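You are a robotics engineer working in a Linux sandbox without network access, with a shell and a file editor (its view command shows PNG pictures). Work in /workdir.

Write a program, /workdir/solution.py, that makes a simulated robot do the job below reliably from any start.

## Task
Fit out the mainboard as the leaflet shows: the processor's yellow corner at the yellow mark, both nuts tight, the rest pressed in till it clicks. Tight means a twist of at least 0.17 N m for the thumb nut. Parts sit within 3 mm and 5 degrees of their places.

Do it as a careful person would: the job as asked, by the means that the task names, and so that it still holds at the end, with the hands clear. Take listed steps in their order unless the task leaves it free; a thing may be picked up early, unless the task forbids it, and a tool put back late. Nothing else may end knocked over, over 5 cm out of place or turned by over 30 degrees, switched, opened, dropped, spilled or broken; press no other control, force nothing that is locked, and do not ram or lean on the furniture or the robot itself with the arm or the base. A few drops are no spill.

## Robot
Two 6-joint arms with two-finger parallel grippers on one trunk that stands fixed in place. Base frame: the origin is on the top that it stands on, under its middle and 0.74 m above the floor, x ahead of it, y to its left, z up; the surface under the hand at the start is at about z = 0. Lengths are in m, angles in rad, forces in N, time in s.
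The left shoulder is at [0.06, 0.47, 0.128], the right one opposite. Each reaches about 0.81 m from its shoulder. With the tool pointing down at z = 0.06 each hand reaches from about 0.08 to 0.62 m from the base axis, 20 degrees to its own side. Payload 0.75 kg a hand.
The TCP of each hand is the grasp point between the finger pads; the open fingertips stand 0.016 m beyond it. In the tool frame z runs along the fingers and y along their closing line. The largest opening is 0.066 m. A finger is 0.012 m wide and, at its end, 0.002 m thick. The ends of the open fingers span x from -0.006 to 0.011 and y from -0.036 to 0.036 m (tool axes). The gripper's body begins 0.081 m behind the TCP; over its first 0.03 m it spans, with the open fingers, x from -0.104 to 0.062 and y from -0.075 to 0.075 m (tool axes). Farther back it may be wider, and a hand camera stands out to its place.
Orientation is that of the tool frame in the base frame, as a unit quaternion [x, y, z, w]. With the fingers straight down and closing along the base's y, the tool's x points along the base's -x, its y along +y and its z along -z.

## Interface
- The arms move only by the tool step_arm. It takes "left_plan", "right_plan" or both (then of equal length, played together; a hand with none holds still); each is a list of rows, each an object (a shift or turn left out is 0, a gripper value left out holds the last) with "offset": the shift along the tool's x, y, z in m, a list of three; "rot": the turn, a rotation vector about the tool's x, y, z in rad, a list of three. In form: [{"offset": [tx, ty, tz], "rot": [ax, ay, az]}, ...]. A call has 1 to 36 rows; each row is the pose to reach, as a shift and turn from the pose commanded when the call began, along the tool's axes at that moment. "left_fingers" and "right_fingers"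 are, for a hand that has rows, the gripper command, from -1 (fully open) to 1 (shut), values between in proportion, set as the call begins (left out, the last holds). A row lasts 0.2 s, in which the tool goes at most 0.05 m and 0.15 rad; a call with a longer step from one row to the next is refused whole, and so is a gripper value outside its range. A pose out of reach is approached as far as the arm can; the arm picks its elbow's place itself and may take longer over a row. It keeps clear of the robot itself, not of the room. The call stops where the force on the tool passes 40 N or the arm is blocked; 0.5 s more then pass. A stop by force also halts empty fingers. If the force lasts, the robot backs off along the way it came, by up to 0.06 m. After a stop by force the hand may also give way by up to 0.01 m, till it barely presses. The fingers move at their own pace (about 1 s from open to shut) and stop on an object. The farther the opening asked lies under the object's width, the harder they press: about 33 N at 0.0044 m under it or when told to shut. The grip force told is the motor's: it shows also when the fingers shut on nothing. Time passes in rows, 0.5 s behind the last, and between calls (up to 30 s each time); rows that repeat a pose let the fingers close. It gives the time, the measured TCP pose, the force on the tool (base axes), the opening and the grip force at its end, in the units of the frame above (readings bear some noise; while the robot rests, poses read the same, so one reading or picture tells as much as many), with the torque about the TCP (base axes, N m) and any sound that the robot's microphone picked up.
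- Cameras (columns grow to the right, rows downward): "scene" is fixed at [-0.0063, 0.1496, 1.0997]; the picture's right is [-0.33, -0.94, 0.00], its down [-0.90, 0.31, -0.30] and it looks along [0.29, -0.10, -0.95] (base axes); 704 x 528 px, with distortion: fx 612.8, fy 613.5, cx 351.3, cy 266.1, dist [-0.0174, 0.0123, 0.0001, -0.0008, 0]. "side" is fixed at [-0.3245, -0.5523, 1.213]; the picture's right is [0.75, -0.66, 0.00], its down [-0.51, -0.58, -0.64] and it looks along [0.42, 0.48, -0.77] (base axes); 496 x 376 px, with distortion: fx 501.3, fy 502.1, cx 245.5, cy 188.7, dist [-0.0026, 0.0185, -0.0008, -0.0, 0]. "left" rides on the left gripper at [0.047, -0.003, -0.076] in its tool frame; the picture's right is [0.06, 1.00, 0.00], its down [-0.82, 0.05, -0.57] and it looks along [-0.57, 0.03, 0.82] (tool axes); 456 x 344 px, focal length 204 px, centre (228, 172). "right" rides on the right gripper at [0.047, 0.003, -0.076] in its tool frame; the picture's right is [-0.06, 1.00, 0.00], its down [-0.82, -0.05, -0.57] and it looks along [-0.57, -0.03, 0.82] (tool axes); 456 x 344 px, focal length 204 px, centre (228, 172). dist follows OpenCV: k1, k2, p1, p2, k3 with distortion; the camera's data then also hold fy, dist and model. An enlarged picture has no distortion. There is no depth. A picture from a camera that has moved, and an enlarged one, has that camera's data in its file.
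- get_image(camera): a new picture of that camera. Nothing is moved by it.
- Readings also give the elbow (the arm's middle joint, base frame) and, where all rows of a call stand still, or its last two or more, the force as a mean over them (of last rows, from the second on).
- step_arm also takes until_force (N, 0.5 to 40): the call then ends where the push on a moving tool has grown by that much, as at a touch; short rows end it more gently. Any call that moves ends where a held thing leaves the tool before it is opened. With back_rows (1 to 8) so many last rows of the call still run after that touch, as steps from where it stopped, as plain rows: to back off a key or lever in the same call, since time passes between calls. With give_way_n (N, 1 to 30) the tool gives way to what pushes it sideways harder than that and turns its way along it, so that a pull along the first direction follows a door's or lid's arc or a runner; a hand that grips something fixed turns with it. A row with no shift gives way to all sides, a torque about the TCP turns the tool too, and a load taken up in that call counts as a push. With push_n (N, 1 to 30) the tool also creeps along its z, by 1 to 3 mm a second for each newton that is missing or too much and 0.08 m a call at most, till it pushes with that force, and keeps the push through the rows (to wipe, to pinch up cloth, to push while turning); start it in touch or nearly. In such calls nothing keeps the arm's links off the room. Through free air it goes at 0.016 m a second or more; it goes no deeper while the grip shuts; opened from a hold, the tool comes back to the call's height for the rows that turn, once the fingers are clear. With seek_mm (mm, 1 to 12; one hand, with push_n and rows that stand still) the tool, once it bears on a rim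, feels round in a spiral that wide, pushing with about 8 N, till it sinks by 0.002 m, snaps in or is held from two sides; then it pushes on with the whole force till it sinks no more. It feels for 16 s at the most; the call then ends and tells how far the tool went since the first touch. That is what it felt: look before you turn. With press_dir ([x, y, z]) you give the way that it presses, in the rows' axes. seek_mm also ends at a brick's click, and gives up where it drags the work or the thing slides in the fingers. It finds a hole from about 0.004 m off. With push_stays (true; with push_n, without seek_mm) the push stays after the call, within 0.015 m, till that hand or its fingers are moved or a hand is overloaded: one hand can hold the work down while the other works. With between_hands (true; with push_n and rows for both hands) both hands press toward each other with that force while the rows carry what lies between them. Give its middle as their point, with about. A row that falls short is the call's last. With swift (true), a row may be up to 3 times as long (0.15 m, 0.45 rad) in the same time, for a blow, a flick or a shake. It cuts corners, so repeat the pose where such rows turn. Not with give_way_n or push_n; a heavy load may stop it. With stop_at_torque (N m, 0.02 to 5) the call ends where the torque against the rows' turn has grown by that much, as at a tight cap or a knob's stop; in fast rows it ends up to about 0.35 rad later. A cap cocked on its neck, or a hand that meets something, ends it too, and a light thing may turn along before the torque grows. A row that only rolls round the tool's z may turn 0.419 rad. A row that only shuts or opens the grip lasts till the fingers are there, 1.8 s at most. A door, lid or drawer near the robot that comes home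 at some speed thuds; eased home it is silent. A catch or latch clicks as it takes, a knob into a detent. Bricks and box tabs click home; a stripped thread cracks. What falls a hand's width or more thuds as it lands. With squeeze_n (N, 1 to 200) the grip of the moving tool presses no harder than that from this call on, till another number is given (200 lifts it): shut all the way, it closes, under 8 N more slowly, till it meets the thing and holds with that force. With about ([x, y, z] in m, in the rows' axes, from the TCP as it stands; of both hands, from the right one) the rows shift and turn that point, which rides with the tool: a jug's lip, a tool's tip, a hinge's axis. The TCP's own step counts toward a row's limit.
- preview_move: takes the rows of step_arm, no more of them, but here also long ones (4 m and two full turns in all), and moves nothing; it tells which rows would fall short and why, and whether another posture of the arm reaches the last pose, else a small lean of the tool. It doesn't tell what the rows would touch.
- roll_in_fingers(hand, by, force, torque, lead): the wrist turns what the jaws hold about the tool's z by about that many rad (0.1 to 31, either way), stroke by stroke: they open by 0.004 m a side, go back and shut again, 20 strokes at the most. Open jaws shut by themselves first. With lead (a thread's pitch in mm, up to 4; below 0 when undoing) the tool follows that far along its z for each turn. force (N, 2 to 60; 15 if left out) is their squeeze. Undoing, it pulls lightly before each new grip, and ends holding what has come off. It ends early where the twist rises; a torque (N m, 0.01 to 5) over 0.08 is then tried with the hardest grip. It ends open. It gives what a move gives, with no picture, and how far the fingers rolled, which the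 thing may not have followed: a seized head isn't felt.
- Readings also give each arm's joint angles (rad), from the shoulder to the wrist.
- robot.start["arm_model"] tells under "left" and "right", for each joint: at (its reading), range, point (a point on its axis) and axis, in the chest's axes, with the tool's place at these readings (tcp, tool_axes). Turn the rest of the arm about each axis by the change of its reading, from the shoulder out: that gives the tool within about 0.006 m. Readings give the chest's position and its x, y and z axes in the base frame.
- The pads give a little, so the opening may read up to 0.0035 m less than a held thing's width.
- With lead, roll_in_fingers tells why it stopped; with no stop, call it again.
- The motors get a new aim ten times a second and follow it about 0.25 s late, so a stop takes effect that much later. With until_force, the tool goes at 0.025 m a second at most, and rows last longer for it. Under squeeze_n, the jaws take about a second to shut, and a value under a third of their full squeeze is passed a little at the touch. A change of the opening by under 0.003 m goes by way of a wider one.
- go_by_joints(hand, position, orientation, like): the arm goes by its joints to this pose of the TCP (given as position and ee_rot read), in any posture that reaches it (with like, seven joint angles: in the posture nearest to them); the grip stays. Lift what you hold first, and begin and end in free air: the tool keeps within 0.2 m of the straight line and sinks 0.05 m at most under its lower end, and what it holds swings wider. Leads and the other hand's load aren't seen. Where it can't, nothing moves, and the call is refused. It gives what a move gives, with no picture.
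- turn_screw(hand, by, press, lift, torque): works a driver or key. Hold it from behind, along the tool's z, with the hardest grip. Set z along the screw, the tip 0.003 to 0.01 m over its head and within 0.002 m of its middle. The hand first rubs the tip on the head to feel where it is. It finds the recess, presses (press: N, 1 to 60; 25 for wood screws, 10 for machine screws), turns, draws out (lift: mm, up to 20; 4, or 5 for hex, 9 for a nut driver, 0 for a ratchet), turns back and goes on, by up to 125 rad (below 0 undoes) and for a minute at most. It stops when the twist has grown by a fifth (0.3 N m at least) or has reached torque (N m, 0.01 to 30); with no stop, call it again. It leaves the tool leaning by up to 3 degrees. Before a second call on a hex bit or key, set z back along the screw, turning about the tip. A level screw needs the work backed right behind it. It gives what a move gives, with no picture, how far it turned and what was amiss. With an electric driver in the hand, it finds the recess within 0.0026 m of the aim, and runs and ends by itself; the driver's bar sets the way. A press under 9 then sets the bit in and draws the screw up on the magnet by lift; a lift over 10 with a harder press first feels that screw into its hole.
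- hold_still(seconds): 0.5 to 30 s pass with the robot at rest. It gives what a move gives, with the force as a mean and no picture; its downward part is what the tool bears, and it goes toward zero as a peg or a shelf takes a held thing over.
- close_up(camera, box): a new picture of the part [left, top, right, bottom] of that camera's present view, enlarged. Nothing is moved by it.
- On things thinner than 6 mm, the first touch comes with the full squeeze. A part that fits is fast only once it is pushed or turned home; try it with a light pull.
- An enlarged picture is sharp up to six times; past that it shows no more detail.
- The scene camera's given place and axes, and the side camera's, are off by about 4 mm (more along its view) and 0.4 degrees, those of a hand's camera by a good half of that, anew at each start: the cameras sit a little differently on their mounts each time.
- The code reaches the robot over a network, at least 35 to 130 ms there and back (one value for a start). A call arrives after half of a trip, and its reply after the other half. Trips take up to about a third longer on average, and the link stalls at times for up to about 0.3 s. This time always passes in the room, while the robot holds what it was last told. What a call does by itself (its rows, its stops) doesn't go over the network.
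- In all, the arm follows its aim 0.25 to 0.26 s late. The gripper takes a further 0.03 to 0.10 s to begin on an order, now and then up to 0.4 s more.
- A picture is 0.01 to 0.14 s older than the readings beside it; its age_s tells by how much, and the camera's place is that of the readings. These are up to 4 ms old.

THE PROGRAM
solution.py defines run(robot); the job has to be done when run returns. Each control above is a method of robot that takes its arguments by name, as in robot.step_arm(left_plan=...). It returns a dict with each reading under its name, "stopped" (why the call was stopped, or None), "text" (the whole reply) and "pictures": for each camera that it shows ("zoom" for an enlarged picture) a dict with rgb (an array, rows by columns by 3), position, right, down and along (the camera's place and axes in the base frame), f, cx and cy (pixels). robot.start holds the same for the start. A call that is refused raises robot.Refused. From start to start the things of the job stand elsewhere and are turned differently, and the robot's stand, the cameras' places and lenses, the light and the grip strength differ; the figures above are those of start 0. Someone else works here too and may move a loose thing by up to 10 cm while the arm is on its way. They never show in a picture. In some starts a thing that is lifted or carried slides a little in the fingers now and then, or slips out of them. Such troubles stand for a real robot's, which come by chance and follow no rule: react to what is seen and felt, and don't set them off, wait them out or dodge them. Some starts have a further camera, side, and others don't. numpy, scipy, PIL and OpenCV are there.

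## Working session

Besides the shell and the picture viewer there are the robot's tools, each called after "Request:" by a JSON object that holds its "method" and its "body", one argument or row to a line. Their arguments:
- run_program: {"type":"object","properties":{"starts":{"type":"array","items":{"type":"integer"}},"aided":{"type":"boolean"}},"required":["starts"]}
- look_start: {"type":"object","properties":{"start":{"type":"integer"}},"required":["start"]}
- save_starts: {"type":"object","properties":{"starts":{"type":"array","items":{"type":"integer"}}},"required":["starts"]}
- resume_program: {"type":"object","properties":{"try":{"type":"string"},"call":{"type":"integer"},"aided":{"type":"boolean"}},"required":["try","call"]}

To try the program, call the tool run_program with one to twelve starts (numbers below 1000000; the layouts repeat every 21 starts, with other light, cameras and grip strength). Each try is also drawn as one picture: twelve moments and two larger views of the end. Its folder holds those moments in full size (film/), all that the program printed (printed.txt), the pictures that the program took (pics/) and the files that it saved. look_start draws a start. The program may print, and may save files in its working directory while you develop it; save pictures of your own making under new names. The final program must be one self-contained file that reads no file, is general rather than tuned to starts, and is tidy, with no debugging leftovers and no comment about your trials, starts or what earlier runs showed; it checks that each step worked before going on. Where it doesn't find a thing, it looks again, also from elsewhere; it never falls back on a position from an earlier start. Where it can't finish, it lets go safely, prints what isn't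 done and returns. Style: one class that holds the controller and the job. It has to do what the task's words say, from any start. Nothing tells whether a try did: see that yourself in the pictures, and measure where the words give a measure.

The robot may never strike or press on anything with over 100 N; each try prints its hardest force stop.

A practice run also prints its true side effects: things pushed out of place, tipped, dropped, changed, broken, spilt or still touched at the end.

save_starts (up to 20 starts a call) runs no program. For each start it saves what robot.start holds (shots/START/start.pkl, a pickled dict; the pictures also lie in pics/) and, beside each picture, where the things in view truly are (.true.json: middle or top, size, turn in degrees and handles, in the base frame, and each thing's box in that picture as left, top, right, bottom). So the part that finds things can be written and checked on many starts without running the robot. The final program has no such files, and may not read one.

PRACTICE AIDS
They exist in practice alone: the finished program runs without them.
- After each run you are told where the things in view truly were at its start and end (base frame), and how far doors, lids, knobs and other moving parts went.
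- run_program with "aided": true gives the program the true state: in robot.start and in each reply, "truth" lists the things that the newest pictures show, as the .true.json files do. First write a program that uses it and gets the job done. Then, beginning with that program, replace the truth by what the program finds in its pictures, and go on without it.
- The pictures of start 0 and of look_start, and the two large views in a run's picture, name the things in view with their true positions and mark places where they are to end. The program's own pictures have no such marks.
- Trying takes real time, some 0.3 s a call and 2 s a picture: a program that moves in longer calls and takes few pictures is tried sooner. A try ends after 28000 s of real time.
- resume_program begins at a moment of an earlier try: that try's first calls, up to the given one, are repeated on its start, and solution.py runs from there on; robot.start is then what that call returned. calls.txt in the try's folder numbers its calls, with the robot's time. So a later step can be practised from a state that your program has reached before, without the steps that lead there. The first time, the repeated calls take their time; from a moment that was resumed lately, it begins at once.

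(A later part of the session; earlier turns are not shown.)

```bash
cd /workdir; cat src/i_nuts.py src/j_job.py src/x_dev.py src/e_parts.py
```

```text
    # ------------------------------------------------------------ the nuts

    def roll(self, arm, angle, step=0.4, **options):
        """Turns the hand about its own axis by the last joint alone."""
        turns = np.linspace(0, angle, 2 + int(abs(angle) / step))[1:]
        return self.play(arm, arm.aim + np.outer(np.r_[0, turns], np.eye(6)[5]), **options)

    def spin(self, arm, seat, top, angle):
        """One stroke that runs the nut down with both fingertips on its top. Returns the height of that top."""
        above = pose(np.r_[seat[:2, 3], top + TIP[2] + 4 * MM], turn(X * np.pi))
        above = arm.tool(np.r_[arm.solve(above)[:5], -2.75])
        self.line(arm, pose(above[:3, 3], arm.tool()[:3, :3]), 0.3)
        self.roll(arm, -2.75 - arm.angles[5], opening=13 * MM)
        self.settle(arm, above, 1.2 * MM)
        self.line(arm, shifted(above, -UP * 6 * MM), 0.15, rest=0, wrench=np.r_[-3 * UP, 0, 0, 0])
        if self.roll(arm, angle):
            raise Trouble("the hand was stopped on the nut")
        self.log('  spun', '%.1f' % angle, (apply(arm.tool(), TIP) - seat[:3, 3]) / MM, arm.force)
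        return apply(arm.tool(), TIP)[2]

    def spin_down(self, arm, seat):
        """Runs a nut that was just set on its stud to the end of its thread. Returns the height of its top."""
        tops = [self.spin(arm, seat, seat[2, 3] + NUT.high[2] + 5 * MM, 5.5)]
        while len(tops) < 12 and not (len(tops) > 5 and tops[-1] > tops[-3] - 0.3 * MM):
            left = (tops[-1] - tops[0] + THREAD) / PITCH * 2 * np.pi
            if left < 2:
                break
            tops.append(self.spin(arm, seat, tops[-1], min(left, 5.5)))
        return tops[-1]

    def tighten(self, arm, part, seat, top):
        """Turns the nut by short strokes beside the cooler, till the fingers slip round it. Returns whether they did.

        The nut has flats, so the opening changes as they slip; at this squeeze that takes well over the twist asked for.
        """
        place = seat[:3, 3] + (seat[:3, 3] - self.cooler.pose[:3, 3]) / 50
        holds = [pose(np.r_[place[:2], top - 5 * MM], self.board.pose[:3, :3] @ turn(UP * yaw) @ turn(X * np.pi)) @ pose(-TIP)
                 for yaw in (np.pi / 2, -np.pi / 2)]
        hold = min(holds, key=lambda T: self.strain(arm, T)) @ pose(rotation=turn(-UP * 0.3))
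        self.line(arm, shifted(arm.tool(), UP * 8 * MM), 0.3)
        self.roll(arm, arm.solve(hold)[5] - arm.angles[5], opening=29 * MM)
        self.settle(arm, shifted(hold, UP * 11 * MM))
        self.line(arm, hold, 0.2)
        slips, pried = 0, False
        for _ in range(16):
            self.settle(arm, hold, 1.2 * MM, 2)
            self.grip(arm, 0, squeeze_n=27)
            openings = [arm.opening]
            for _ in range(3):
                self.roll(arm, 0.2, 0.21)
                openings.append(arm.opening)
            slips = slips + 1 if np.ptp(openings) > 0.5 * MM else 0
            pried = slips and (pried or max(openings - np.minimum.accumulate(openings)) > 0.3 * MM)
            self.log('  stroke', np.array(openings) / MM, '%.2f %.0f' % (arm.twist, arm.squeeze))
            self.grip(arm, 29 * MM, squeeze_n=200)
            if min(openings) < 19 * MM:
                slips = 0
                break
            if slips >= 4 - pried:
                break
            self.roll(arm, arm.solve(hold)[5] - arm.angles[5])
        self.line(arm, shifted(arm.tool(), UP * 12 * MM), 0.3)
        return slips >= 4 - pried

    def screw_tight(self, arm, part, seat):
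        top = self.spin_down(arm, seat)
        for _ in range(3):
            if self.tighten(arm, part, seat, top) and top < seat[2, 3] + NUT.high[2] + 2.5 * MM:
                self.line(arm, shifted(arm.tool(), UP * 0.035), 0.6)
                part.fast = True
                return
            top = self.spin(arm, seat, top, 5.5)
        raise Trouble("it does not get tight")

    # ------------------------------------------------------------ the whole job

    def install(self, part):
        """One try at bringing a part into its seat and making it fast there."""
        arm = self.left
        if self.overview is None:
            self.survey([])
        self.employ(arm)
        if part.shape is FAN and part.seat is None:
            self.face(arm, apply(self.cooler.pose, COOLER.middle), 0.17)
            miss = self.sight_seated(arm, self.cooler)[0]
            if self.cooler.has_entered(miss):
                part.seats = [self.cooler.seat @ flat_pose(*miss[:2], 36.5 * MM, miss[5]) @ T for T in yawed(np.eye(4), 1)[::6]]
        if part.seat is None:
            self.find(part)
            misses = [gap(inv(self.board.pose @ seat) @ part.pose, np.eye(4)) for seat in part.seats]
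            part.seat = next((seat for seat, miss in zip(part.seats, misses)
                              if part.has_entered(miss) and abs(miss[5]) < max(5, 1.3 * len(misses)) * DEG), None)
        else:
            self.face(arm, apply(part.pose, part.shape.middle), 0.17)
        if part.seat is None:
            self.put_in(arm, self.fetch(part))
        self.fasten(arm, part)

    def fasten(self, arm, part):
        """Checks by sight that a part has entered its seat, and presses or screws it home."""
        for presses in range(5):
            self.grip(arm, WIDEST)
            miss, seat = self.sight_seated(arm, part)
            if not part.has_entered(miss):
                part.seat, part.fast = None, False
                raise Trouble("it does not sit in its place")
            if part.shape is NUT and not part.fast:
                return self.screw_tight(arm, part, seat)
            if not part.force or (miss[2] < 1.8 * MM or presses) and part.fast or presses >= 2 and miss[2] < 1.2 * MM:
                part.fast = True
                return None
            self.press_home(arm, part, max(miss[2], 0))
        raise Trouble("it does not click")

    def recover(self):
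        """Draws both hands back from where a step broke off, and puts down what they still hold."""
        for arm in self.arms:
            if arm.opening < 2 * MM:
                arm.load = None
        for arm in sorted(self.arms, key=lambda arm: arm.load is not None):
            try:
                if arm.load:
                    self.follow(arm, arm.rising(arm.tool(), 0.12), 0.5)
                    self.employ(arm)
                    self.put_aside(arm)
                elif self.clearance(apply(arm.tool(), hand_skin(arm.opening, 15)), 0.03) < 0.03 or self.right.load:
                    self.withdraw(arm)
            except Trouble as trouble:
                self.log('recover', trouble)
                continue

    def persist(self, part, undone):
        """Tries a part again and again; `undone` keeps, for each part not yet in, the reason why."""
        undone[part.name] = f"the {part.needs} is not in"
        for self.setbacks in range(0 if part.needs in undone else 5):
            try:
                self.log('=====', part.name, self.setbacks); self.save(part)
                self.install(part)
                del undone[part.name]
                return
            except Trouble as trouble:
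                undone[part.name] = str(trouble)
                self.log('TROUBLE', trouble)
                self.recover()

    def review(self, parts):
        """Looks over the board from several sides. Returns those of the parts that were not seen to sit well."""
        arm, centre = self.left, self.board.pose[:3, 3] + UP * 0.04
        for lean in (0.6, 0.3, 0.6):
            if parts:
                self.face(arm, centre, 0.24, lean)
                board = self.need_board(arm, [self.look(arm)])
                misses = [self.sight_seated(arm, part, board)[0] for part in parts]
                parts = [part for part, miss in zip(parts, misses)
                         if not (part.fast and part.has_entered(miss) and miss[2] < 2 * MM)]
        return parts

    def fit_out(self, undone):
        """Does the steps in the leaflet's order, checks the result, and comes back to what is left."""
        self.survey(self.parts)
        self.employ(self.right)
        cards = sorted(self.parts[8:10], key=lambda card: 1 if card.pose is None else card.pose[1, 3])
        for _ in range(3):
            for part in self.parts[:8] + cards + self.parts[10:]:
                if part.name in undone:
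                    self.persist(part, undone)
            self.log('REVIEW')
            for part in self.review([part for part in self.parts[2:] if part.name not in undone]):
                self.persist(part, undone)
            if not undone:
                break

    def work(self):
        undone = {part.name: "the work broke off before it" for part in self.parts}
        try:
            self.fit_out(undone)
        except Trouble as trouble:
            print(f"The work broke off: {trouble}.")
            self.recover()
        for arm in self.arms:
            try:
                self.park(arm)
            except Trouble as trouble:
                print(f"The {arm.hand} hand is not parked: {trouble}.")
        for name, why in undone.items():
            print(f"Not done: the {name} ({why}).")
        if not undone:
            print("The mainboard is fitted out.")
import pickle, time, os, traceback
np.set_printoptions(precision=2,suppress=True,linewidth=220)
class Dev(Job):
    def __init__(s,robot):
        super().__init__(robot); s.f=open('log.txt','w'); s.notes=[]; s.n=0; s.t=robot.start['time']; s.calls=[]; s.truth={}; s.t0=time.time()
    def log(s,*a): print('[%d %.1f]'%(s.n,s.t),*a,*(['real %.0f'%(time.time()-s.t0)] if a[0]=='=====' else []),file=s.f,flush=True)
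    def call(s,control,**k):
        s.n+=1; r=super().call(control,**k); s.t=r.get('time',s.t)
        for t in r.get('truth') or []: s.truth.setdefault(t['name'],[]).append((s.n,t))
        if control=='close_up':
            if 'heard' in r['text']: s.log('IMAGE heard',r['text'][-200:])
            return r
        s.calls.append((s.n,control,{a:b for a,b in k.items() if 'plan' not in a},s.left.aim.copy(),s.left.angles.copy(),s.left.force,r['text']))
        extra=[l for l in r['text'].splitlines() if not l.startswith(('left_','right_','time','chest','truth','left joints allow','right joints allow','stops so far'))]
        if extra or r['stopped']: s.log('  reply',control,r['stopped'],'|',' '.join(extra)[:400])
        return r
    def note(s,what,arm,views,fit,others):
        s.notes.append(dict(n=s.n,what=what,hand=arm and arm.hand,views=[(cv2.imencode('.jpg',np.clip(v.rgb,0,255).astype(np.uint8),[1,97,cv2.IMWRITE_JPEG_SAMPLING_FACTOR,0x111111])[1],v.f,v.centre,v.pose.copy()) for v in views],pose=fit.pose,score=fit.score,
            others=[([k for k,v in globals().items() if v is sh] or [sh.solids],T) for sh,T in list(others)+views[0].blinds],tool=arm and arm.tool(),angles=arm and arm.angles,opening=arm and arm.opening))
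        s.log('fit',len(s.notes)-1,what,'score %.2f count %d'%(fit.score,fit.count))
    def save(s,part):
        if "MOCK" in globals(): return
        arms={a.hand:dict({k:v for k,v in a.__dict__.items() if k not in('lens','load')},load=a.load and a.load.name) for a in s.arms}
        parts=[{k:getattr(p,k) for k in('pose','seat','seats','merit','fast')} for p in s.parts]
        pickle.dump(dict(arms=arms,parts=parts,n=s.n,things=[t.pose for t in(s.board,s.holder,s.rest)],leaflets=[t.pose for t in s.leaflets],clutter=s.clutter.astype(np.float16)),open('%s%d.pkl'%(part.name.replace(' ','_'),s.setbacks),'wb'))
        s.dump()
    def dump(s):
        if "MOCK" not in globals(): pickle.dump(dict(notes=s.notes,calls=s.calls,truth=s.truth),open('log.pkl','wb'))
def mmdeg(g): return g/np.r_[[MM]*3,[DEG]*3]
def where(s,a,seat): return mmdeg(gap(inv(seat)@a.tool()@a.grasp,np.eye(4)))
def revive(robot,run,name):
    class F:
        start=pickle.load(open(f'/workdir/runs/{run}/start.pkl','rb'))
        def __getattr__(_,n): return getattr(robot,n)
    s=Dev(F()); S=pickle.load(open(f'/workdir/runs/{run}/{name}.pkl','rb'))
    for a in s.arms: a.__dict__.update(S['arms'][a.hand]); a.load=a.load and [p for p in s.parts if p.name==a.load][0]
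    for p,d in zip(s.parts,S['parts']): p.__dict__.update(d)
    s.board.pose,s.holder.pose,s.rest.pose=S['things']; s.leaflets=[Thing(LEAFLET,T) for T in S['leaflets']]; s.clutter=S['clutter'].astype(float); s.n=S['n']; s.overview=1; return s
def run(robot):
    if 'RESUME' in globals(): s=revive(robot,*RESUME)
    else:
        if "MOCK" not in globals(): pickle.dump(dict(robot.start),open('start.pkl','wb'))
        s=Dev(robot)
    try: experiment(s) if 'experiment' in globals() else s.work()
    except Exception: s.log(traceback.format_exc()); print("CRASH")
    s.log('END real %.0f cpu %.0f'%(time.time()-s.t0,time.process_time())); s.dump()


# ---------------------------------------------------------------- things and the ways to hold them

TIP = np.array([1.75, 0, 16]) * MM
WIDEST = 66 * MM
SURE = 0.13

Grasp = collections.namedtuple("Grasp", "tool width cost")


class Thing:
    def __init__(self, shape, T=None):
        self.shape, self.pose = shape, T


class Part(Thing):
    """A part of the kit. Its seat on the board is x, y, z (mm) and yaw (degrees); it fits in `turns` equal turns.

    `rim` is the height over the seat at which a part rests that has missed it, and `force` is what makes it click.
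    `grasps` serve to put it in, `spare` ones to move it about, and `thumbs` to press on its top.
    `slots` are its places in the foam holder, and `needs` names the part that has to be in before it.
    """

    def __init__(self, name, shape, seat, turns, grasps, spare, rim, force=0, thumbs=(), slots=(), needs=None):
        super().__init__(shape)
        self.name, self.needs, self.rim, self.force = name, needs, rim * MM, force
        self.grasps, self.spare, self.thumbs = grasps, spare, thumbs
        self.seats = [flat_pose(*np.array(seat[:3]) * MM, (seat[3] + 360 * k / turns) * DEG) for k in range(turns)]
        self.slots = [flat_pose(0, 0, 0, a) @ flat_pose(*np.array(slot[:3]) * MM, slot[3] * DEG + b)
                      for slot in slots for a in (0, np.pi) for b in (0, np.pi)[:3 - turns]]
        self.faces = [shape.resting(down) for down in (-UP, Y, -Y, X, -X, UP)]
        self.rests = self.faces[1:3] if slots else self.faces[:1]
        if shape is PROCESSOR:
            self.rests = [pose(-REST.low * UP)]
        if shape in (NETWORK_CARD, SOUND_CARD):
            self.rests = [shape.resting(side * Y + lean * UP) for side in SIDES for lean in (-0.4, 0, 0.4)]
        self.skin = shape.skin(8)
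        self.seat, self.merit, self.decoys, self.fast, self.done = None, 0, [], False, False

    def around(self, margin=12 * MM):
        return np.array(list(itertools.product(*zip(self.shape.low - margin, self.shape.high + margin))))

    def stand_off(self, grasp, distance):
        """The tool's pose on its way down to a grasp, with the fingertips still this far over the part's top."""
        out = self.pose[2, :3] - grasp.tool[:3, 1] * (self.pose[2, :3] @ grasp.tool[:3, 1])
        out /= norm(out) + 1e-9
        return self.pose @ shifted(grasp.tool, out * ((self.shape.corners - apply(grasp.tool, TIP)) @ out + distance).max())

    def has_entered(self, miss):
        """Whether it has found its way in, if it is by this step off its seat."""
        if self.shape is PROCESSOR:
            return abs(miss[:2]).max() < 1.1 * MM and miss[2] + self.shape.high[0] * abs(miss[3:5]).sum() < 1.9 * MM
        highest = 3.5 * MM if self.shape is COOLER else 0.6 * self.rim + 2.5 * MM
        return norm(miss[:2]) < 2.7 * MM and miss[2] < highest and norm(miss[3:5]) < 10 * DEG

    def look_alikes(self):
        """The steps about its middle that leave its outline much the same."""
        size = self.shape.high - self.shape.low
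        quarters = 4 // len(self.seats) if abs(size[0] - size[1]) < MM else 2 // len(self.seats)
        turns = [turn(UP * k * 2 * np.pi / len(self.seats) / quarters) for k in range(1, quarters)]
        if abs(self.pose[2, 2]) < 0.7:
            turns += [turn(X * np.pi), turn(Y * np.pi)]
        return [pose(self.shape.middle - R @ self.shape.middle, R) for R in [np.eye(3)] + turns]


def pinch(place, axis, width, leans=(0, 0), out=UP):
    """The ways to put the fingertips at this place (mm) of a part, coming from `out` and leaning about the axis."""
    grasps = []
    for angle in np.arange(leans[0], leans[1] + 1, 6) * DEG:
        along = turn(axis * angle) @ -out
        for closing in (axis, -axis):
            R = np.array([np.cross(closing, along), closing, along]).T
            cost = min(abs(angle) / 0.3, 3) + norm(np.array(place[:2])) / 20
            grasps.append(Grasp(pose(np.array(place) * MM - R @ TIP, R), width * MM, cost))
    return grasps


def all_round(height, width, ways, lean=0):
    axes = [turn(UP * np.pi * k / ways) @ X for k in range(ways)]
    return [grasp for axis in axes for grasp in pinch((0, 0, height), axis, width, (-lean, lean))]


def flatways(places, depth, height):
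    """The ways to take a flat part across its height when it lies on either face; deep ones are better."""
    return [grasp._replace(cost=grasp.cost + 1.3 * (depth - deep)) for x in places for side in SIDES for deep in {depth, 1.6}
            for grasp in pinch((x, -deep * side, height / 2), UP, height, (-30, 30), side * Y)]


def kit():
    """The parts in the order of the leaflet."""
    nut = dict(turns=12, grasps=all_round(10.5, 24, 6, 12), spare=all_round(10.5, 24, 6, 180), rim=17.5, needs="cooler")
    memory = dict(turns=1, grasps=[grasp for x in (0, -15, 15) for grasp in pinch((x, 0, 20), Y, 6.7, (-42, 42))],
                  spare=flatways((-44, -22, 0, 22, 44), 1.6, 36), rim=6.2, force=32,
                  thumbs=pinch((0, 0, 36), X, 66, (-6, 6)), slots=[(-30, 30, 10, 90), (10, 30, 10, 90)])
    card = dict(turns=1, grasps=[grasp for x in (0, 12, -12) for grasp in pinch((x, 0, 27), Y, 8, (-42, 42))],
                spare=flatways((-32, -16, 0, 16, 32), 5, 50), rim=6.2, force=34,
                thumbs=pinch((0, 0, 50), X, 66, (-6, 6)), slots=[(0, -60, 10, 0), (0, -100, 10, 0)])
    sink = ([grasp for y in (0, -7, 7) for grasp in pinch((0, y, 11.5), X, 27.9, (-42, 42))]
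            + [grasp for x in (-9, 9) for grasp in pinch((x, 0, 11.5), Y, 27.9, (-12, 12))])
    stick = pinch((0, 0, 30), Y, 7.2, (-42, 42)) + pinch((0, 0, 30), X, 17, (-54, 54))
    return [
        Part("processor", PROCESSOR, (-22, 22, 23, 0), 1, pinch((0, 0, 2.8), Y, 30, (-6, 6)), all_round(2.8, 30, 2, 12), 2.7),
        Part("cooler", COOLER, (-22, 22, 29, 0), 2, all_round(22, 52, 2, 30), all_round(22, 52, 2, 180), 19.5,
             needs="processor"),
        Part("first nut", NUT, (-22, 65, 34, 0), **nut),
        Part("second nut", NUT, (-22, -21, 34, 0), **nut),
        Part("beeper", BEEPER, (21, -30, 22.5, 0), 12, all_round(4, 13.6, 6, 18), all_round(6, 13.6, 6, 180), 4.7, 18,
             all_round(13, 4, 6)),
        Part("fan", FAN, (-22, 22, 65.5, 0), 4, all_round(4, 49.8, 2, 18), all_round(7, 49.8, 2, 180), 6, 26,
             all_round(15, 46, 2), needs="cooler"),
        Part("first memory module", MEMORY, (45, 18, 20.7, 90), **memory),
        Part("second memory module", MEMORY, (75, 18, 20.7, 90), **memory),
        Part("network card", NETWORK_CARD, (-36, -48, 20.7, 0), **card),
        Part("sound card", SOUND_CARD, (-36, -76, 20.7, 0), **card),
        Part("heat sink", SINK, (37, -69, 20.2, 0), 2, sink, all_round(8, 27.9, 2, 180), 1.6, 22, pinch((0, 0, 17), Y, 16)),
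        Part("boot stick", STICK, (73, -68, 22.5, 0), 2, stick, pinch((0, 0, 30), X, 17, (-180, 180)), 10.5, 30,
             pinch((0, 0, 47), X, 9, (-6, 6)), [(46, 30, 5, 0)]),
    ]
```

```bash
cd /workdir; cat src/f_motion.py src/d_arm.py
```

```text
# ---------------------------------------------------------------- the job

class Trouble(Exception):
    """A step did not work out."""


class Job:
    """Controls the robot and fits out the mainboard."""

    def __init__(self, robot):
        self.robot = robot
        self.arms = self.left, self.right = Arm("left", robot.start), Arm("right", robot.start)
        self.tints = {name: tint_of(picture["rgb"]) for name, picture in robot.start["pictures"].items()}
        self.board, self.holder, self.rest, self.parts = Thing(BOARD), Thing(HOLDER), Thing(REST), kit()
        self.cooler = self.parts[1]
        self.fixtures = [Thing(POLE, np.eye(4))] + [Thing(ARM_BASE, flat_pose(*arm.shoulder[:2])) for arm in self.arms]
        self.leaflets, self.overview, self.clutter = [], None, np.ones(Chart.grid(Chart.CELL).shape[:2])
        self.clicks, self.setbacks, self.random = 0, 0, np.random.RandomState(0)

    # ------------------------------------------------------------ moving

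    def call(self, control, **arguments):
        """Uses one of the robot's controls and takes in its readings and sounds."""
        try:
            reply = getattr(self.robot, control)(**arguments)
        except self.robot.Refused as refusal:
            raise Trouble(f"the robot refused a call ({refusal})") from None
        for arm in self.arms:
            if arm.hand + "_position" in reply:
                arm.read(reply)
        sounds = " ".join(line for line in reply["text"].splitlines() if "heard" in line)
        self.clicks += "snap" in sounds or "click" in sounds
        if "pop" in sounds:
            for part in self.parts:
                part.fast = part.fast and not part.force
        return reply

    def send(self, arm, aims, opening=None, **options):
        """One call that commands these angles, row by row."""
        steps = gap(inv(arm.forward(arm.aim)) @ arm.forward(np.array(aims)), np.eye(4))
        options[arm.hand + "_plan"] = [{"offset": list(step[:3]), "rot": list(step[3:])} for step in steps]
        if opening is not None:
            options[arm.hand + "_fingers"] = float(np.clip(1 - 2 * opening / WIDEST, -1, 1))
        reply = self.call("step_arm", **options)
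        arm.aim = aims[-1]
        return reply

    def play(self, arm, aims, **options):
        """Commands any number of rows. Returns why the arm stopped short, if it did."""
        aims = list(np.linspace(arm.aim, aims[0], 2 + int(abs(aims[0] - arm.aim).max() / 0.025))[1:-1]) + list(aims)
        for first in range(0, len(aims), 36):
            reply = self.send(arm, aims[first:first + 36], **options)
            stopped = reply["stopped"] or ("out of reach" in reply["text"] and "out of reach")
            if stopped:
                arm.aim = arm.angles
                return stopped
        return None

    def follow(self, arm, path, pace=1.0, rest=1, wrench=None, **options):
        """Runs through a list of angles, in free air or pushing with a wrench. Returns why it stopped short, if so."""
        path = np.vstack([arm.angles, path])
        steps = gap(arm.forward(path[1:]), arm.forward(path[:-1]))
        length = np.r_[0, np.cumsum(np.maximum(norm(steps[:, :3]) / 0.034, norm(steps[:, 3:]) / 0.11) + 1e-6)]
        marks = np.linspace(0, length[-1], 2 + int(length[-1] / pace))
        path = np.stack([np.interp(marks, length, joint) for joint in path.T], 1)
        aims = list(arm.aims(path, np.zeros(6) if wrench is None else wrench))
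        stopped = self.play(arm, aims + aims[-1:] * (rest + (length[-1] > 1)), **options)
        if wrench is None and not stopped:
            arm.sag = np.clip(arm.sag + (arm.angles - path[-1]) * np.clip(length[-1] / 3, 0.4, 0.9), *arm.SAG)
        return stopped

    def line(self, arm, goal, pace=1.0, **options):
        return self.follow(arm, arm.straight(arm.tool(), goal), pace, **options)

    def push(self, arm, goal, force, sway):
        """Leans on the goal with a downward force (N), which sways once round an ellipse to overcome friction."""
        aim = arm.aims(np.array([arm.angles, arm.solve(goal)]), np.zeros(6))[0]
        angles = np.arange(6) * np.pi / 3
        forces = np.vstack([np.c_[np.sin(angles), np.cos(angles)] @ sway, np.zeros((2, 3))]) - force * UP
        return self.play(arm, aim + arm.give(np.c_[forces, np.cross(goal[:3, :3] @ TIP, forces)]))

    def ease(self, arm):
        """Stops pushing."""
        self.follow(arm, [arm.angles], wrench=np.zeros(6))

    def settle(self, arm, goal, within=0.7 * MM, tries=3):
        """Corrects in free air till the fingertips are at their goal."""
        for _ in range(tries):
            miss = gap(goal @ pose(TIP), arm.tool() @ pose(TIP))
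            if norm(miss[:3]) < within and norm(miss[3:]) < within / (60 * MM):
                break
            self.line(arm, goal)

    def grip(self, arm, opening, **options):
        rows = 2 + int(abs(opening - arm.opening) / (12 * MM))
        return self.send(arm, [arm.aim] * rows, opening, **options)

    def route(self, arm, goal, opening=None):
        """A clear way to the goal: straight up, over in an arch and straight down."""
        share = np.linspace(0, 1, 32)[1:-1, None]
        arches = (0, 0), (0.12, 0), (0.25, 0.15), (0.4, 0.35), (0.45, 0.15), (0.7, 0.6), (0.8, 0.3), (0, -0.25)
        for margin, (lean, bend), height in itertools.product((0.03, 0.012), arches, (0, 0.11, 0.15, 0.2)):
            up, down = (arm.rising(T, height) for T in (arm.tool(), goal))
            over = up[-1] + (down[-1] - up[-1]) * share
            over += np.sin(np.pi * share) ** 0.7 * (0, -lean, bend, 0, lean - bend, 0)
            over[:, 4] = np.minimum(over[:, 4], 2.1 + abs(np.cos(np.pi * share[:, 0])))
            path = np.vstack([up, over, down[::-1]])
            if self.is_clear(arm, path, opening, margin):
                return path
        raise Trouble("no clear way for the arm")

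    def travel(self, arm, goal, opening=None):
        if self.follow(arm, self.route(arm, goal, opening), opening=opening):
            raise Trouble("the arm was stopped on its way")

    def park(self, arm, swung=0.75):
        """Takes the hand out of the way of the work and of the scene camera."""
        goal = flat_pose(*arm.shoulder[:2], 0.3, swung * np.sign(arm.shoulder[1])) @ pose(X * 0.19, turn(Y * np.pi))
        if norm(gap(goal, arm.tool())[:3]) > 0.05:
            self.travel(arm, goal)
            self.anchor(arm)

    def anchor(self, arm):
        """Commands the pose that is on record outright; all other commands count from the one before."""
        T = arm.forward(arm.aim)
        with contextlib.suppress(Trouble):
            if self.call("go_by_joints", hand=arm.hand, position=list(T[:3, 3]), like=arm.joints,
                         orientation=list(Rotation.from_matrix(T[:3, :3]).as_quat()))["stopped"]:
                arm.aim = arm.angles

    def employ(self, arm):
        """Makes ready to work with one arm alone."""
        self.park(self.right if arm is self.left else self.left)
        if not arm.calibrated:
            self.calibrate(arm)

    # ------------------------------------------------------------ keeping clear

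    def things(self, *without):
        held = (self.left.load, self.right.load)
        return [thing for thing in [self.board, self.holder, self.rest] + self.fixtures + self.leaflets + self.parts
                if thing.pose is not None and thing not in without + held]

    def scenery(self, *without):
        """All that may hide or lie behind a thing in a picture, as (shape, pose) pairs."""
        return ([(thing.shape, thing.pose) for thing in self.things(*without)]
                + [(arm.load.shape, arm.tool() @ arm.grasp) for arm in self.arms if arm.load and arm.load not in without])

    def clearance(self, points, limit, *without):
        """How far the points keep from the table and all that is on it, up to a limit."""
        return self.distance(points, min(limit, points[:, 2].min()), *without)

    def distance(self, points, limit, *without):
        """How far the points keep from the known things and from other clutter, up to a limit."""
        cells = np.clip((points[:, :2] - Chart.AREA[0]) // Chart.CELL, 0, np.array(self.clutter.shape) - 1).astype(int)
        aside = np.hypot(self.clutter[cells[:, 0], cells[:, 1]], np.maximum(points[:, 2] - 0.04, 0)) - 2 * MM
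        limit = min(limit, aside.min())
        low, high = points.min(0), points.max(0)
        for thing in self.things(*without):
            middle = apply(thing.pose, thing.shape.middle)
            if norm(np.clip(middle, low, high) - middle) < norm(thing.shape.high - thing.shape.middle) + limit:
                limit = thing.shape.distance(apply(inv(thing.pose), points), limit)
        return limit

    def is_clear(self, arm, path, opening, margin):
        """Whether the hand and its load keep the margin from everything, or at least come no closer than at the ends."""
        if arm.room(path).min() < min(0, arm.room(path[0])):
            return False
        opening = max(arm.opening, opening or 0)
        if not arm.fouls_base(path[0], opening) and any(arm.fouls_base(angles, opening) for angles in path[1:-1:2]):
            return False
        points = hand_skin(opening, 15)
        if arm.load:
            points = np.vstack([points, apply(arm.grasp, arm.load.skin)])
        tools = arm.tool(path)
        ends = [self.clearance(apply(tools[k], points), margin) - 2 * MM for k in (0, -1)]
        for T in tools[1:-1]:
            wanted = min(margin, *(end + 0.4 * norm(T[:2, 3] - tools[k][:2, 3]) for end, k in zip(ends, (0, -1))))
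            if self.clearance(apply(T, points), wanted) < wanted:
                return False
        return True


# ---------------------------------------------------------------- arms

class Arm:
    """The kinematics of one arm, and what has been learnt of the errors in its readings.

    Angles are those that the readings imply. The errors are a shift of the base (3), offsets of the
    joints (6) and a step of the camera on its mount (6); they are fitted to sightings of the board.
    """

    DOUBT = np.r_[15 * MM, 15 * MM, 7 * MM, 0.035, 0.012, 0.012, 0.08, 0.04, 0.04, [2.7 * MM] * 3, [0.3 * DEG] * 3]
    NOISE = np.diag([0.6 * MM] * 3 + [0.15 * DEG] * 3) ** 2
    PLAY = np.array([0.005, 0.0095, 0.0055, 0.001, 0.001, 0.004])
    SAG = np.array([[-7, -2, -4, -12, -8, -10], [7, 32, 24, 12, 8, 10]]) * 1e-3
    STIFFNESS = np.array([60, 250, 240, 42, 60, 20])

    def __init__(self, hand, start):
        self.hand, model = hand, start["arm_model"][hand]
        T, points, limits = pose(start["chest position"]), [], []
        for at, span, point, axis in zip(*(np.array(model[key]) for key in ("at", "range", "point", "axis"))):
            if span[1] > span[0]:
                points.append(apply(T, point))
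                limits.append(np.sort(span * np.sign(np.sum(T[:3, :3] @ axis))))
                T = T @ pose(point, turn(-at * axis / norm(axis))) @ pose(-point)
        self.shoulder, self.upper = points[1], (points[2] - points[1]) * (1, 0, 1)
        self.forearm, self.palm = norm(points[4] - points[2]), norm(apply(T, model["tcp"]) - points[4])
        self.low, self.high = np.array(limits).T
        self.errors, self.covariance, self.sightings = np.zeros(15), np.diag(self.DOUBT ** 2), []
        self.read(start)
        self.lens = View(start["pictures"][hand])
        self.mount = inv(self.forward(self.angles)) @ self.lens.pose
        self.sag = self.SAG.mean(0)
        self.aim = self.angles - self.sag
        self.load, self.grasp, self.jolted, self.calibrated = None, None, False, False

    def read(self, reply):
        rotation = Rotation.from_quat(reply[self.hand + "_ee_rot"]).as_matrix()
        self.angles = self.inverse(pose(reply[self.hand + "_position"], rotation))
        self.joints = list(reply[self.hand + "_joint angles"])
        self.opening, self.squeeze = reply[self.hand + "_opening"], reply[self.hand + "_grip_force"]
        self.force = np.array(reply.get(self.hand + "_mean force", reply[self.hand + "_force"]))
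        self.twist = reply[self.hand + "_torque"] @ -rotation[:, 2]

    def elbow(self, angles):
        return self.shoulder + Rotation.from_euler("ZY", angles[..., :2]).as_matrix() @ self.upper

    def forward(self, angles):
        forearm = Rotation.from_euler("ZY", np.stack([angles[..., 0], angles[..., 1] + angles[..., 2]], -1))
        rotation = (forearm * Rotation.from_euler("ZYZ", angles[..., 3:])).as_matrix()
        return pose(self.elbow(angles) + self.forearm * forearm.apply(UP) + self.palm * rotation[..., 2], rotation)

    def inverse(self, T):
        """The angles with the elbow up and the wrist bent forward; out of reach, the elbow passes its limit."""
        wrist = T[..., :3, 3] - self.palm * T[..., :3, 2] - self.shoulder
        upper, lean, length = norm(self.upper), np.arctan2(self.upper[0], self.upper[2]), norm(wrist)
        bend = np.arccos(np.clip((length ** 2 - upper ** 2 - self.forearm ** 2) / (2 * upper * self.forearm), -1, 1))
        waist = np.arctan2(wrist[..., 1], wrist[..., 0])
        pitch = (np.arctan2(norm(wrist[..., :2]), wrist[..., 2])
                 - np.arctan2(self.forearm * np.sin(bend), upper + self.forearm * np.cos(bend)))
        forearm = Rotation.from_euler("ZY", np.stack([waist, pitch + bend], -1)).as_matrix()
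        R = np.swapaxes(forearm, -1, -2) @ T[..., :3, :3]
        return np.stack([waist, pitch - lean, bend + lean, np.arctan2(R[..., 1, 2], R[..., 0, 2]),
                         np.arccos(np.clip(R[..., 2, 2], -1, 1)), np.arctan2(R[..., 2, 1], -R[..., 2, 0])], -1)

    def tool(self, angles=None, errors=None):
        """Where the tool truly is."""
        angles, errors = self.angles if angles is None else angles, self.errors if errors is None else errors
        return shifted(self.forward(angles + errors[3:9]), errors[:3])

    def body(self):
        """The arm's links and hand as (shape, pose) pairs."""
        tool = self.tool()
        joints = [self.shoulder, self.elbow(self.angles), apply(tool, -self.palm * UP)]
        return ([(LINK, pose(a, swing(UP, b - a))) for a, b in zip(joints, joints[1:])]
                + [(HAND_BODY, tool), (fingers(self.opening, 3), tool)])

    def camera(self, angles=None, errors=None):
        errors = self.errors if errors is None else errors
        return self.tool(angles, errors) @ nudged(self.mount, errors[9:])

    def view(self):
        self.lens.pose = self.camera()
        return self.lens

    def solve(self, T):
        """The angles that bring the tool truly to T."""
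        return self.inverse(shifted(T, -self.errors[:3])) - self.errors[3:9]

    def straight(self, start, goal):
        """The angles along a straight way of the tool."""
        step = gap(goal, start)
        return self.solve(nudged(start, np.linspace(0, step, 2 + int(norm(step[:3]) / 0.01 + norm(step[3:]) / 0.05))[1:]))

    def rising(self, T, height):
        """The angles on the way straight up from T to this height, as far as the arm goes."""
        path = self.solve(shifted(T, UP * np.arange(0, max(height - T[2, 3], 1e-6), 0.01)[:, None]))
        return path[:1 + np.cumprod(self.room(path[1:]) > 0.03).sum()] if len(path) > 1 else path

    def aims(self, path, wrench):
        """The commands for a list of angles: each joint is led by its play and by what it yields to the wrench."""
        recent = path[1:] - path[np.maximum(np.arange(1, len(path)) - 3, 0)]
        return path[1:] - self.sag + self.PLAY * np.clip(recent / 0.002, -1, 1) + self.give(wrench)

    def give(self, wrench):
        """How far the commands must lead the joints for the tool to push with this wrench."""
        return wrench @ gap(self.forward(self.angles + 1e-6 * np.eye(6)), self.forward(self.angles)).T / 1e-6 / self.STIFFNESS

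    def room(self, angles):
        """How far (rad) the angles stay inside the range in which the arm moves well."""
        low = np.maximum(self.low, [-2.0, -1.5, 0.5, -2.2, 0.3, -3.0])
        both = np.stack([angles, angles + self.errors[3:9]])
        return np.minimum(both - low, np.minimum(self.high, [2.0, 1.2, 2.9, 2.2, 2.2, 3.0]) - both).min((0, -1))

    def fouls_base(self, angles, opening):
        """Whether the hand would come nearer to the arm's own base than the robot lets it."""
        points = apply(self.forward(angles), hand_skin(opening, 15))
        allowed = np.interp(points[:, 2], (0.02, 0.05, 0.1, 0.2, 0.25), (0.127, 0.119, 0.103, 0.103, 0.05))
        return np.any(norm(points[:, :2] - self.shoulder[:2]) < allowed)

    def slopes(self, angles):
        here = self.camera(angles)
        return np.stack([gap(self.camera(angles, self.errors + 1e-6 * e), here) for e in np.eye(15)], -1) / 1e-6

    def camera_doubt(self, angles):
        slopes = self.slopes(angles)
        return slopes @ self.covariance @ np.swapaxes(slopes, -1, -2) + self.NOISE

    def learn(self, angles, camera, covariance):
        """Takes in that the camera was found at this pose, and fits the errors anew."""
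        self.sightings.append((angles, camera, np.linalg.inv(covariance + self.NOISE)))
        angles, cameras, firmness = map(np.array, zip(*self.sightings))
        for step in range(4):
            miss, slopes = gap(cameras, self.camera(angles)), self.slopes(angles)
            weight = 1 / (1 + (step > 1) * np.einsum("ni,nij,nj->n", miss, firmness, miss) / 20)
            pull = np.einsum("n,nik,nij->nkj", weight, slopes, firmness)
            self.covariance = np.linalg.inv(np.diag(self.DOUBT ** -2.0) + (pull @ slopes).sum(0))
            self.errors = self.errors + self.covariance @ (np.einsum("nkj,nj->k", pull, miss)
                                                           - self.errors / self.DOUBT ** 2)
```

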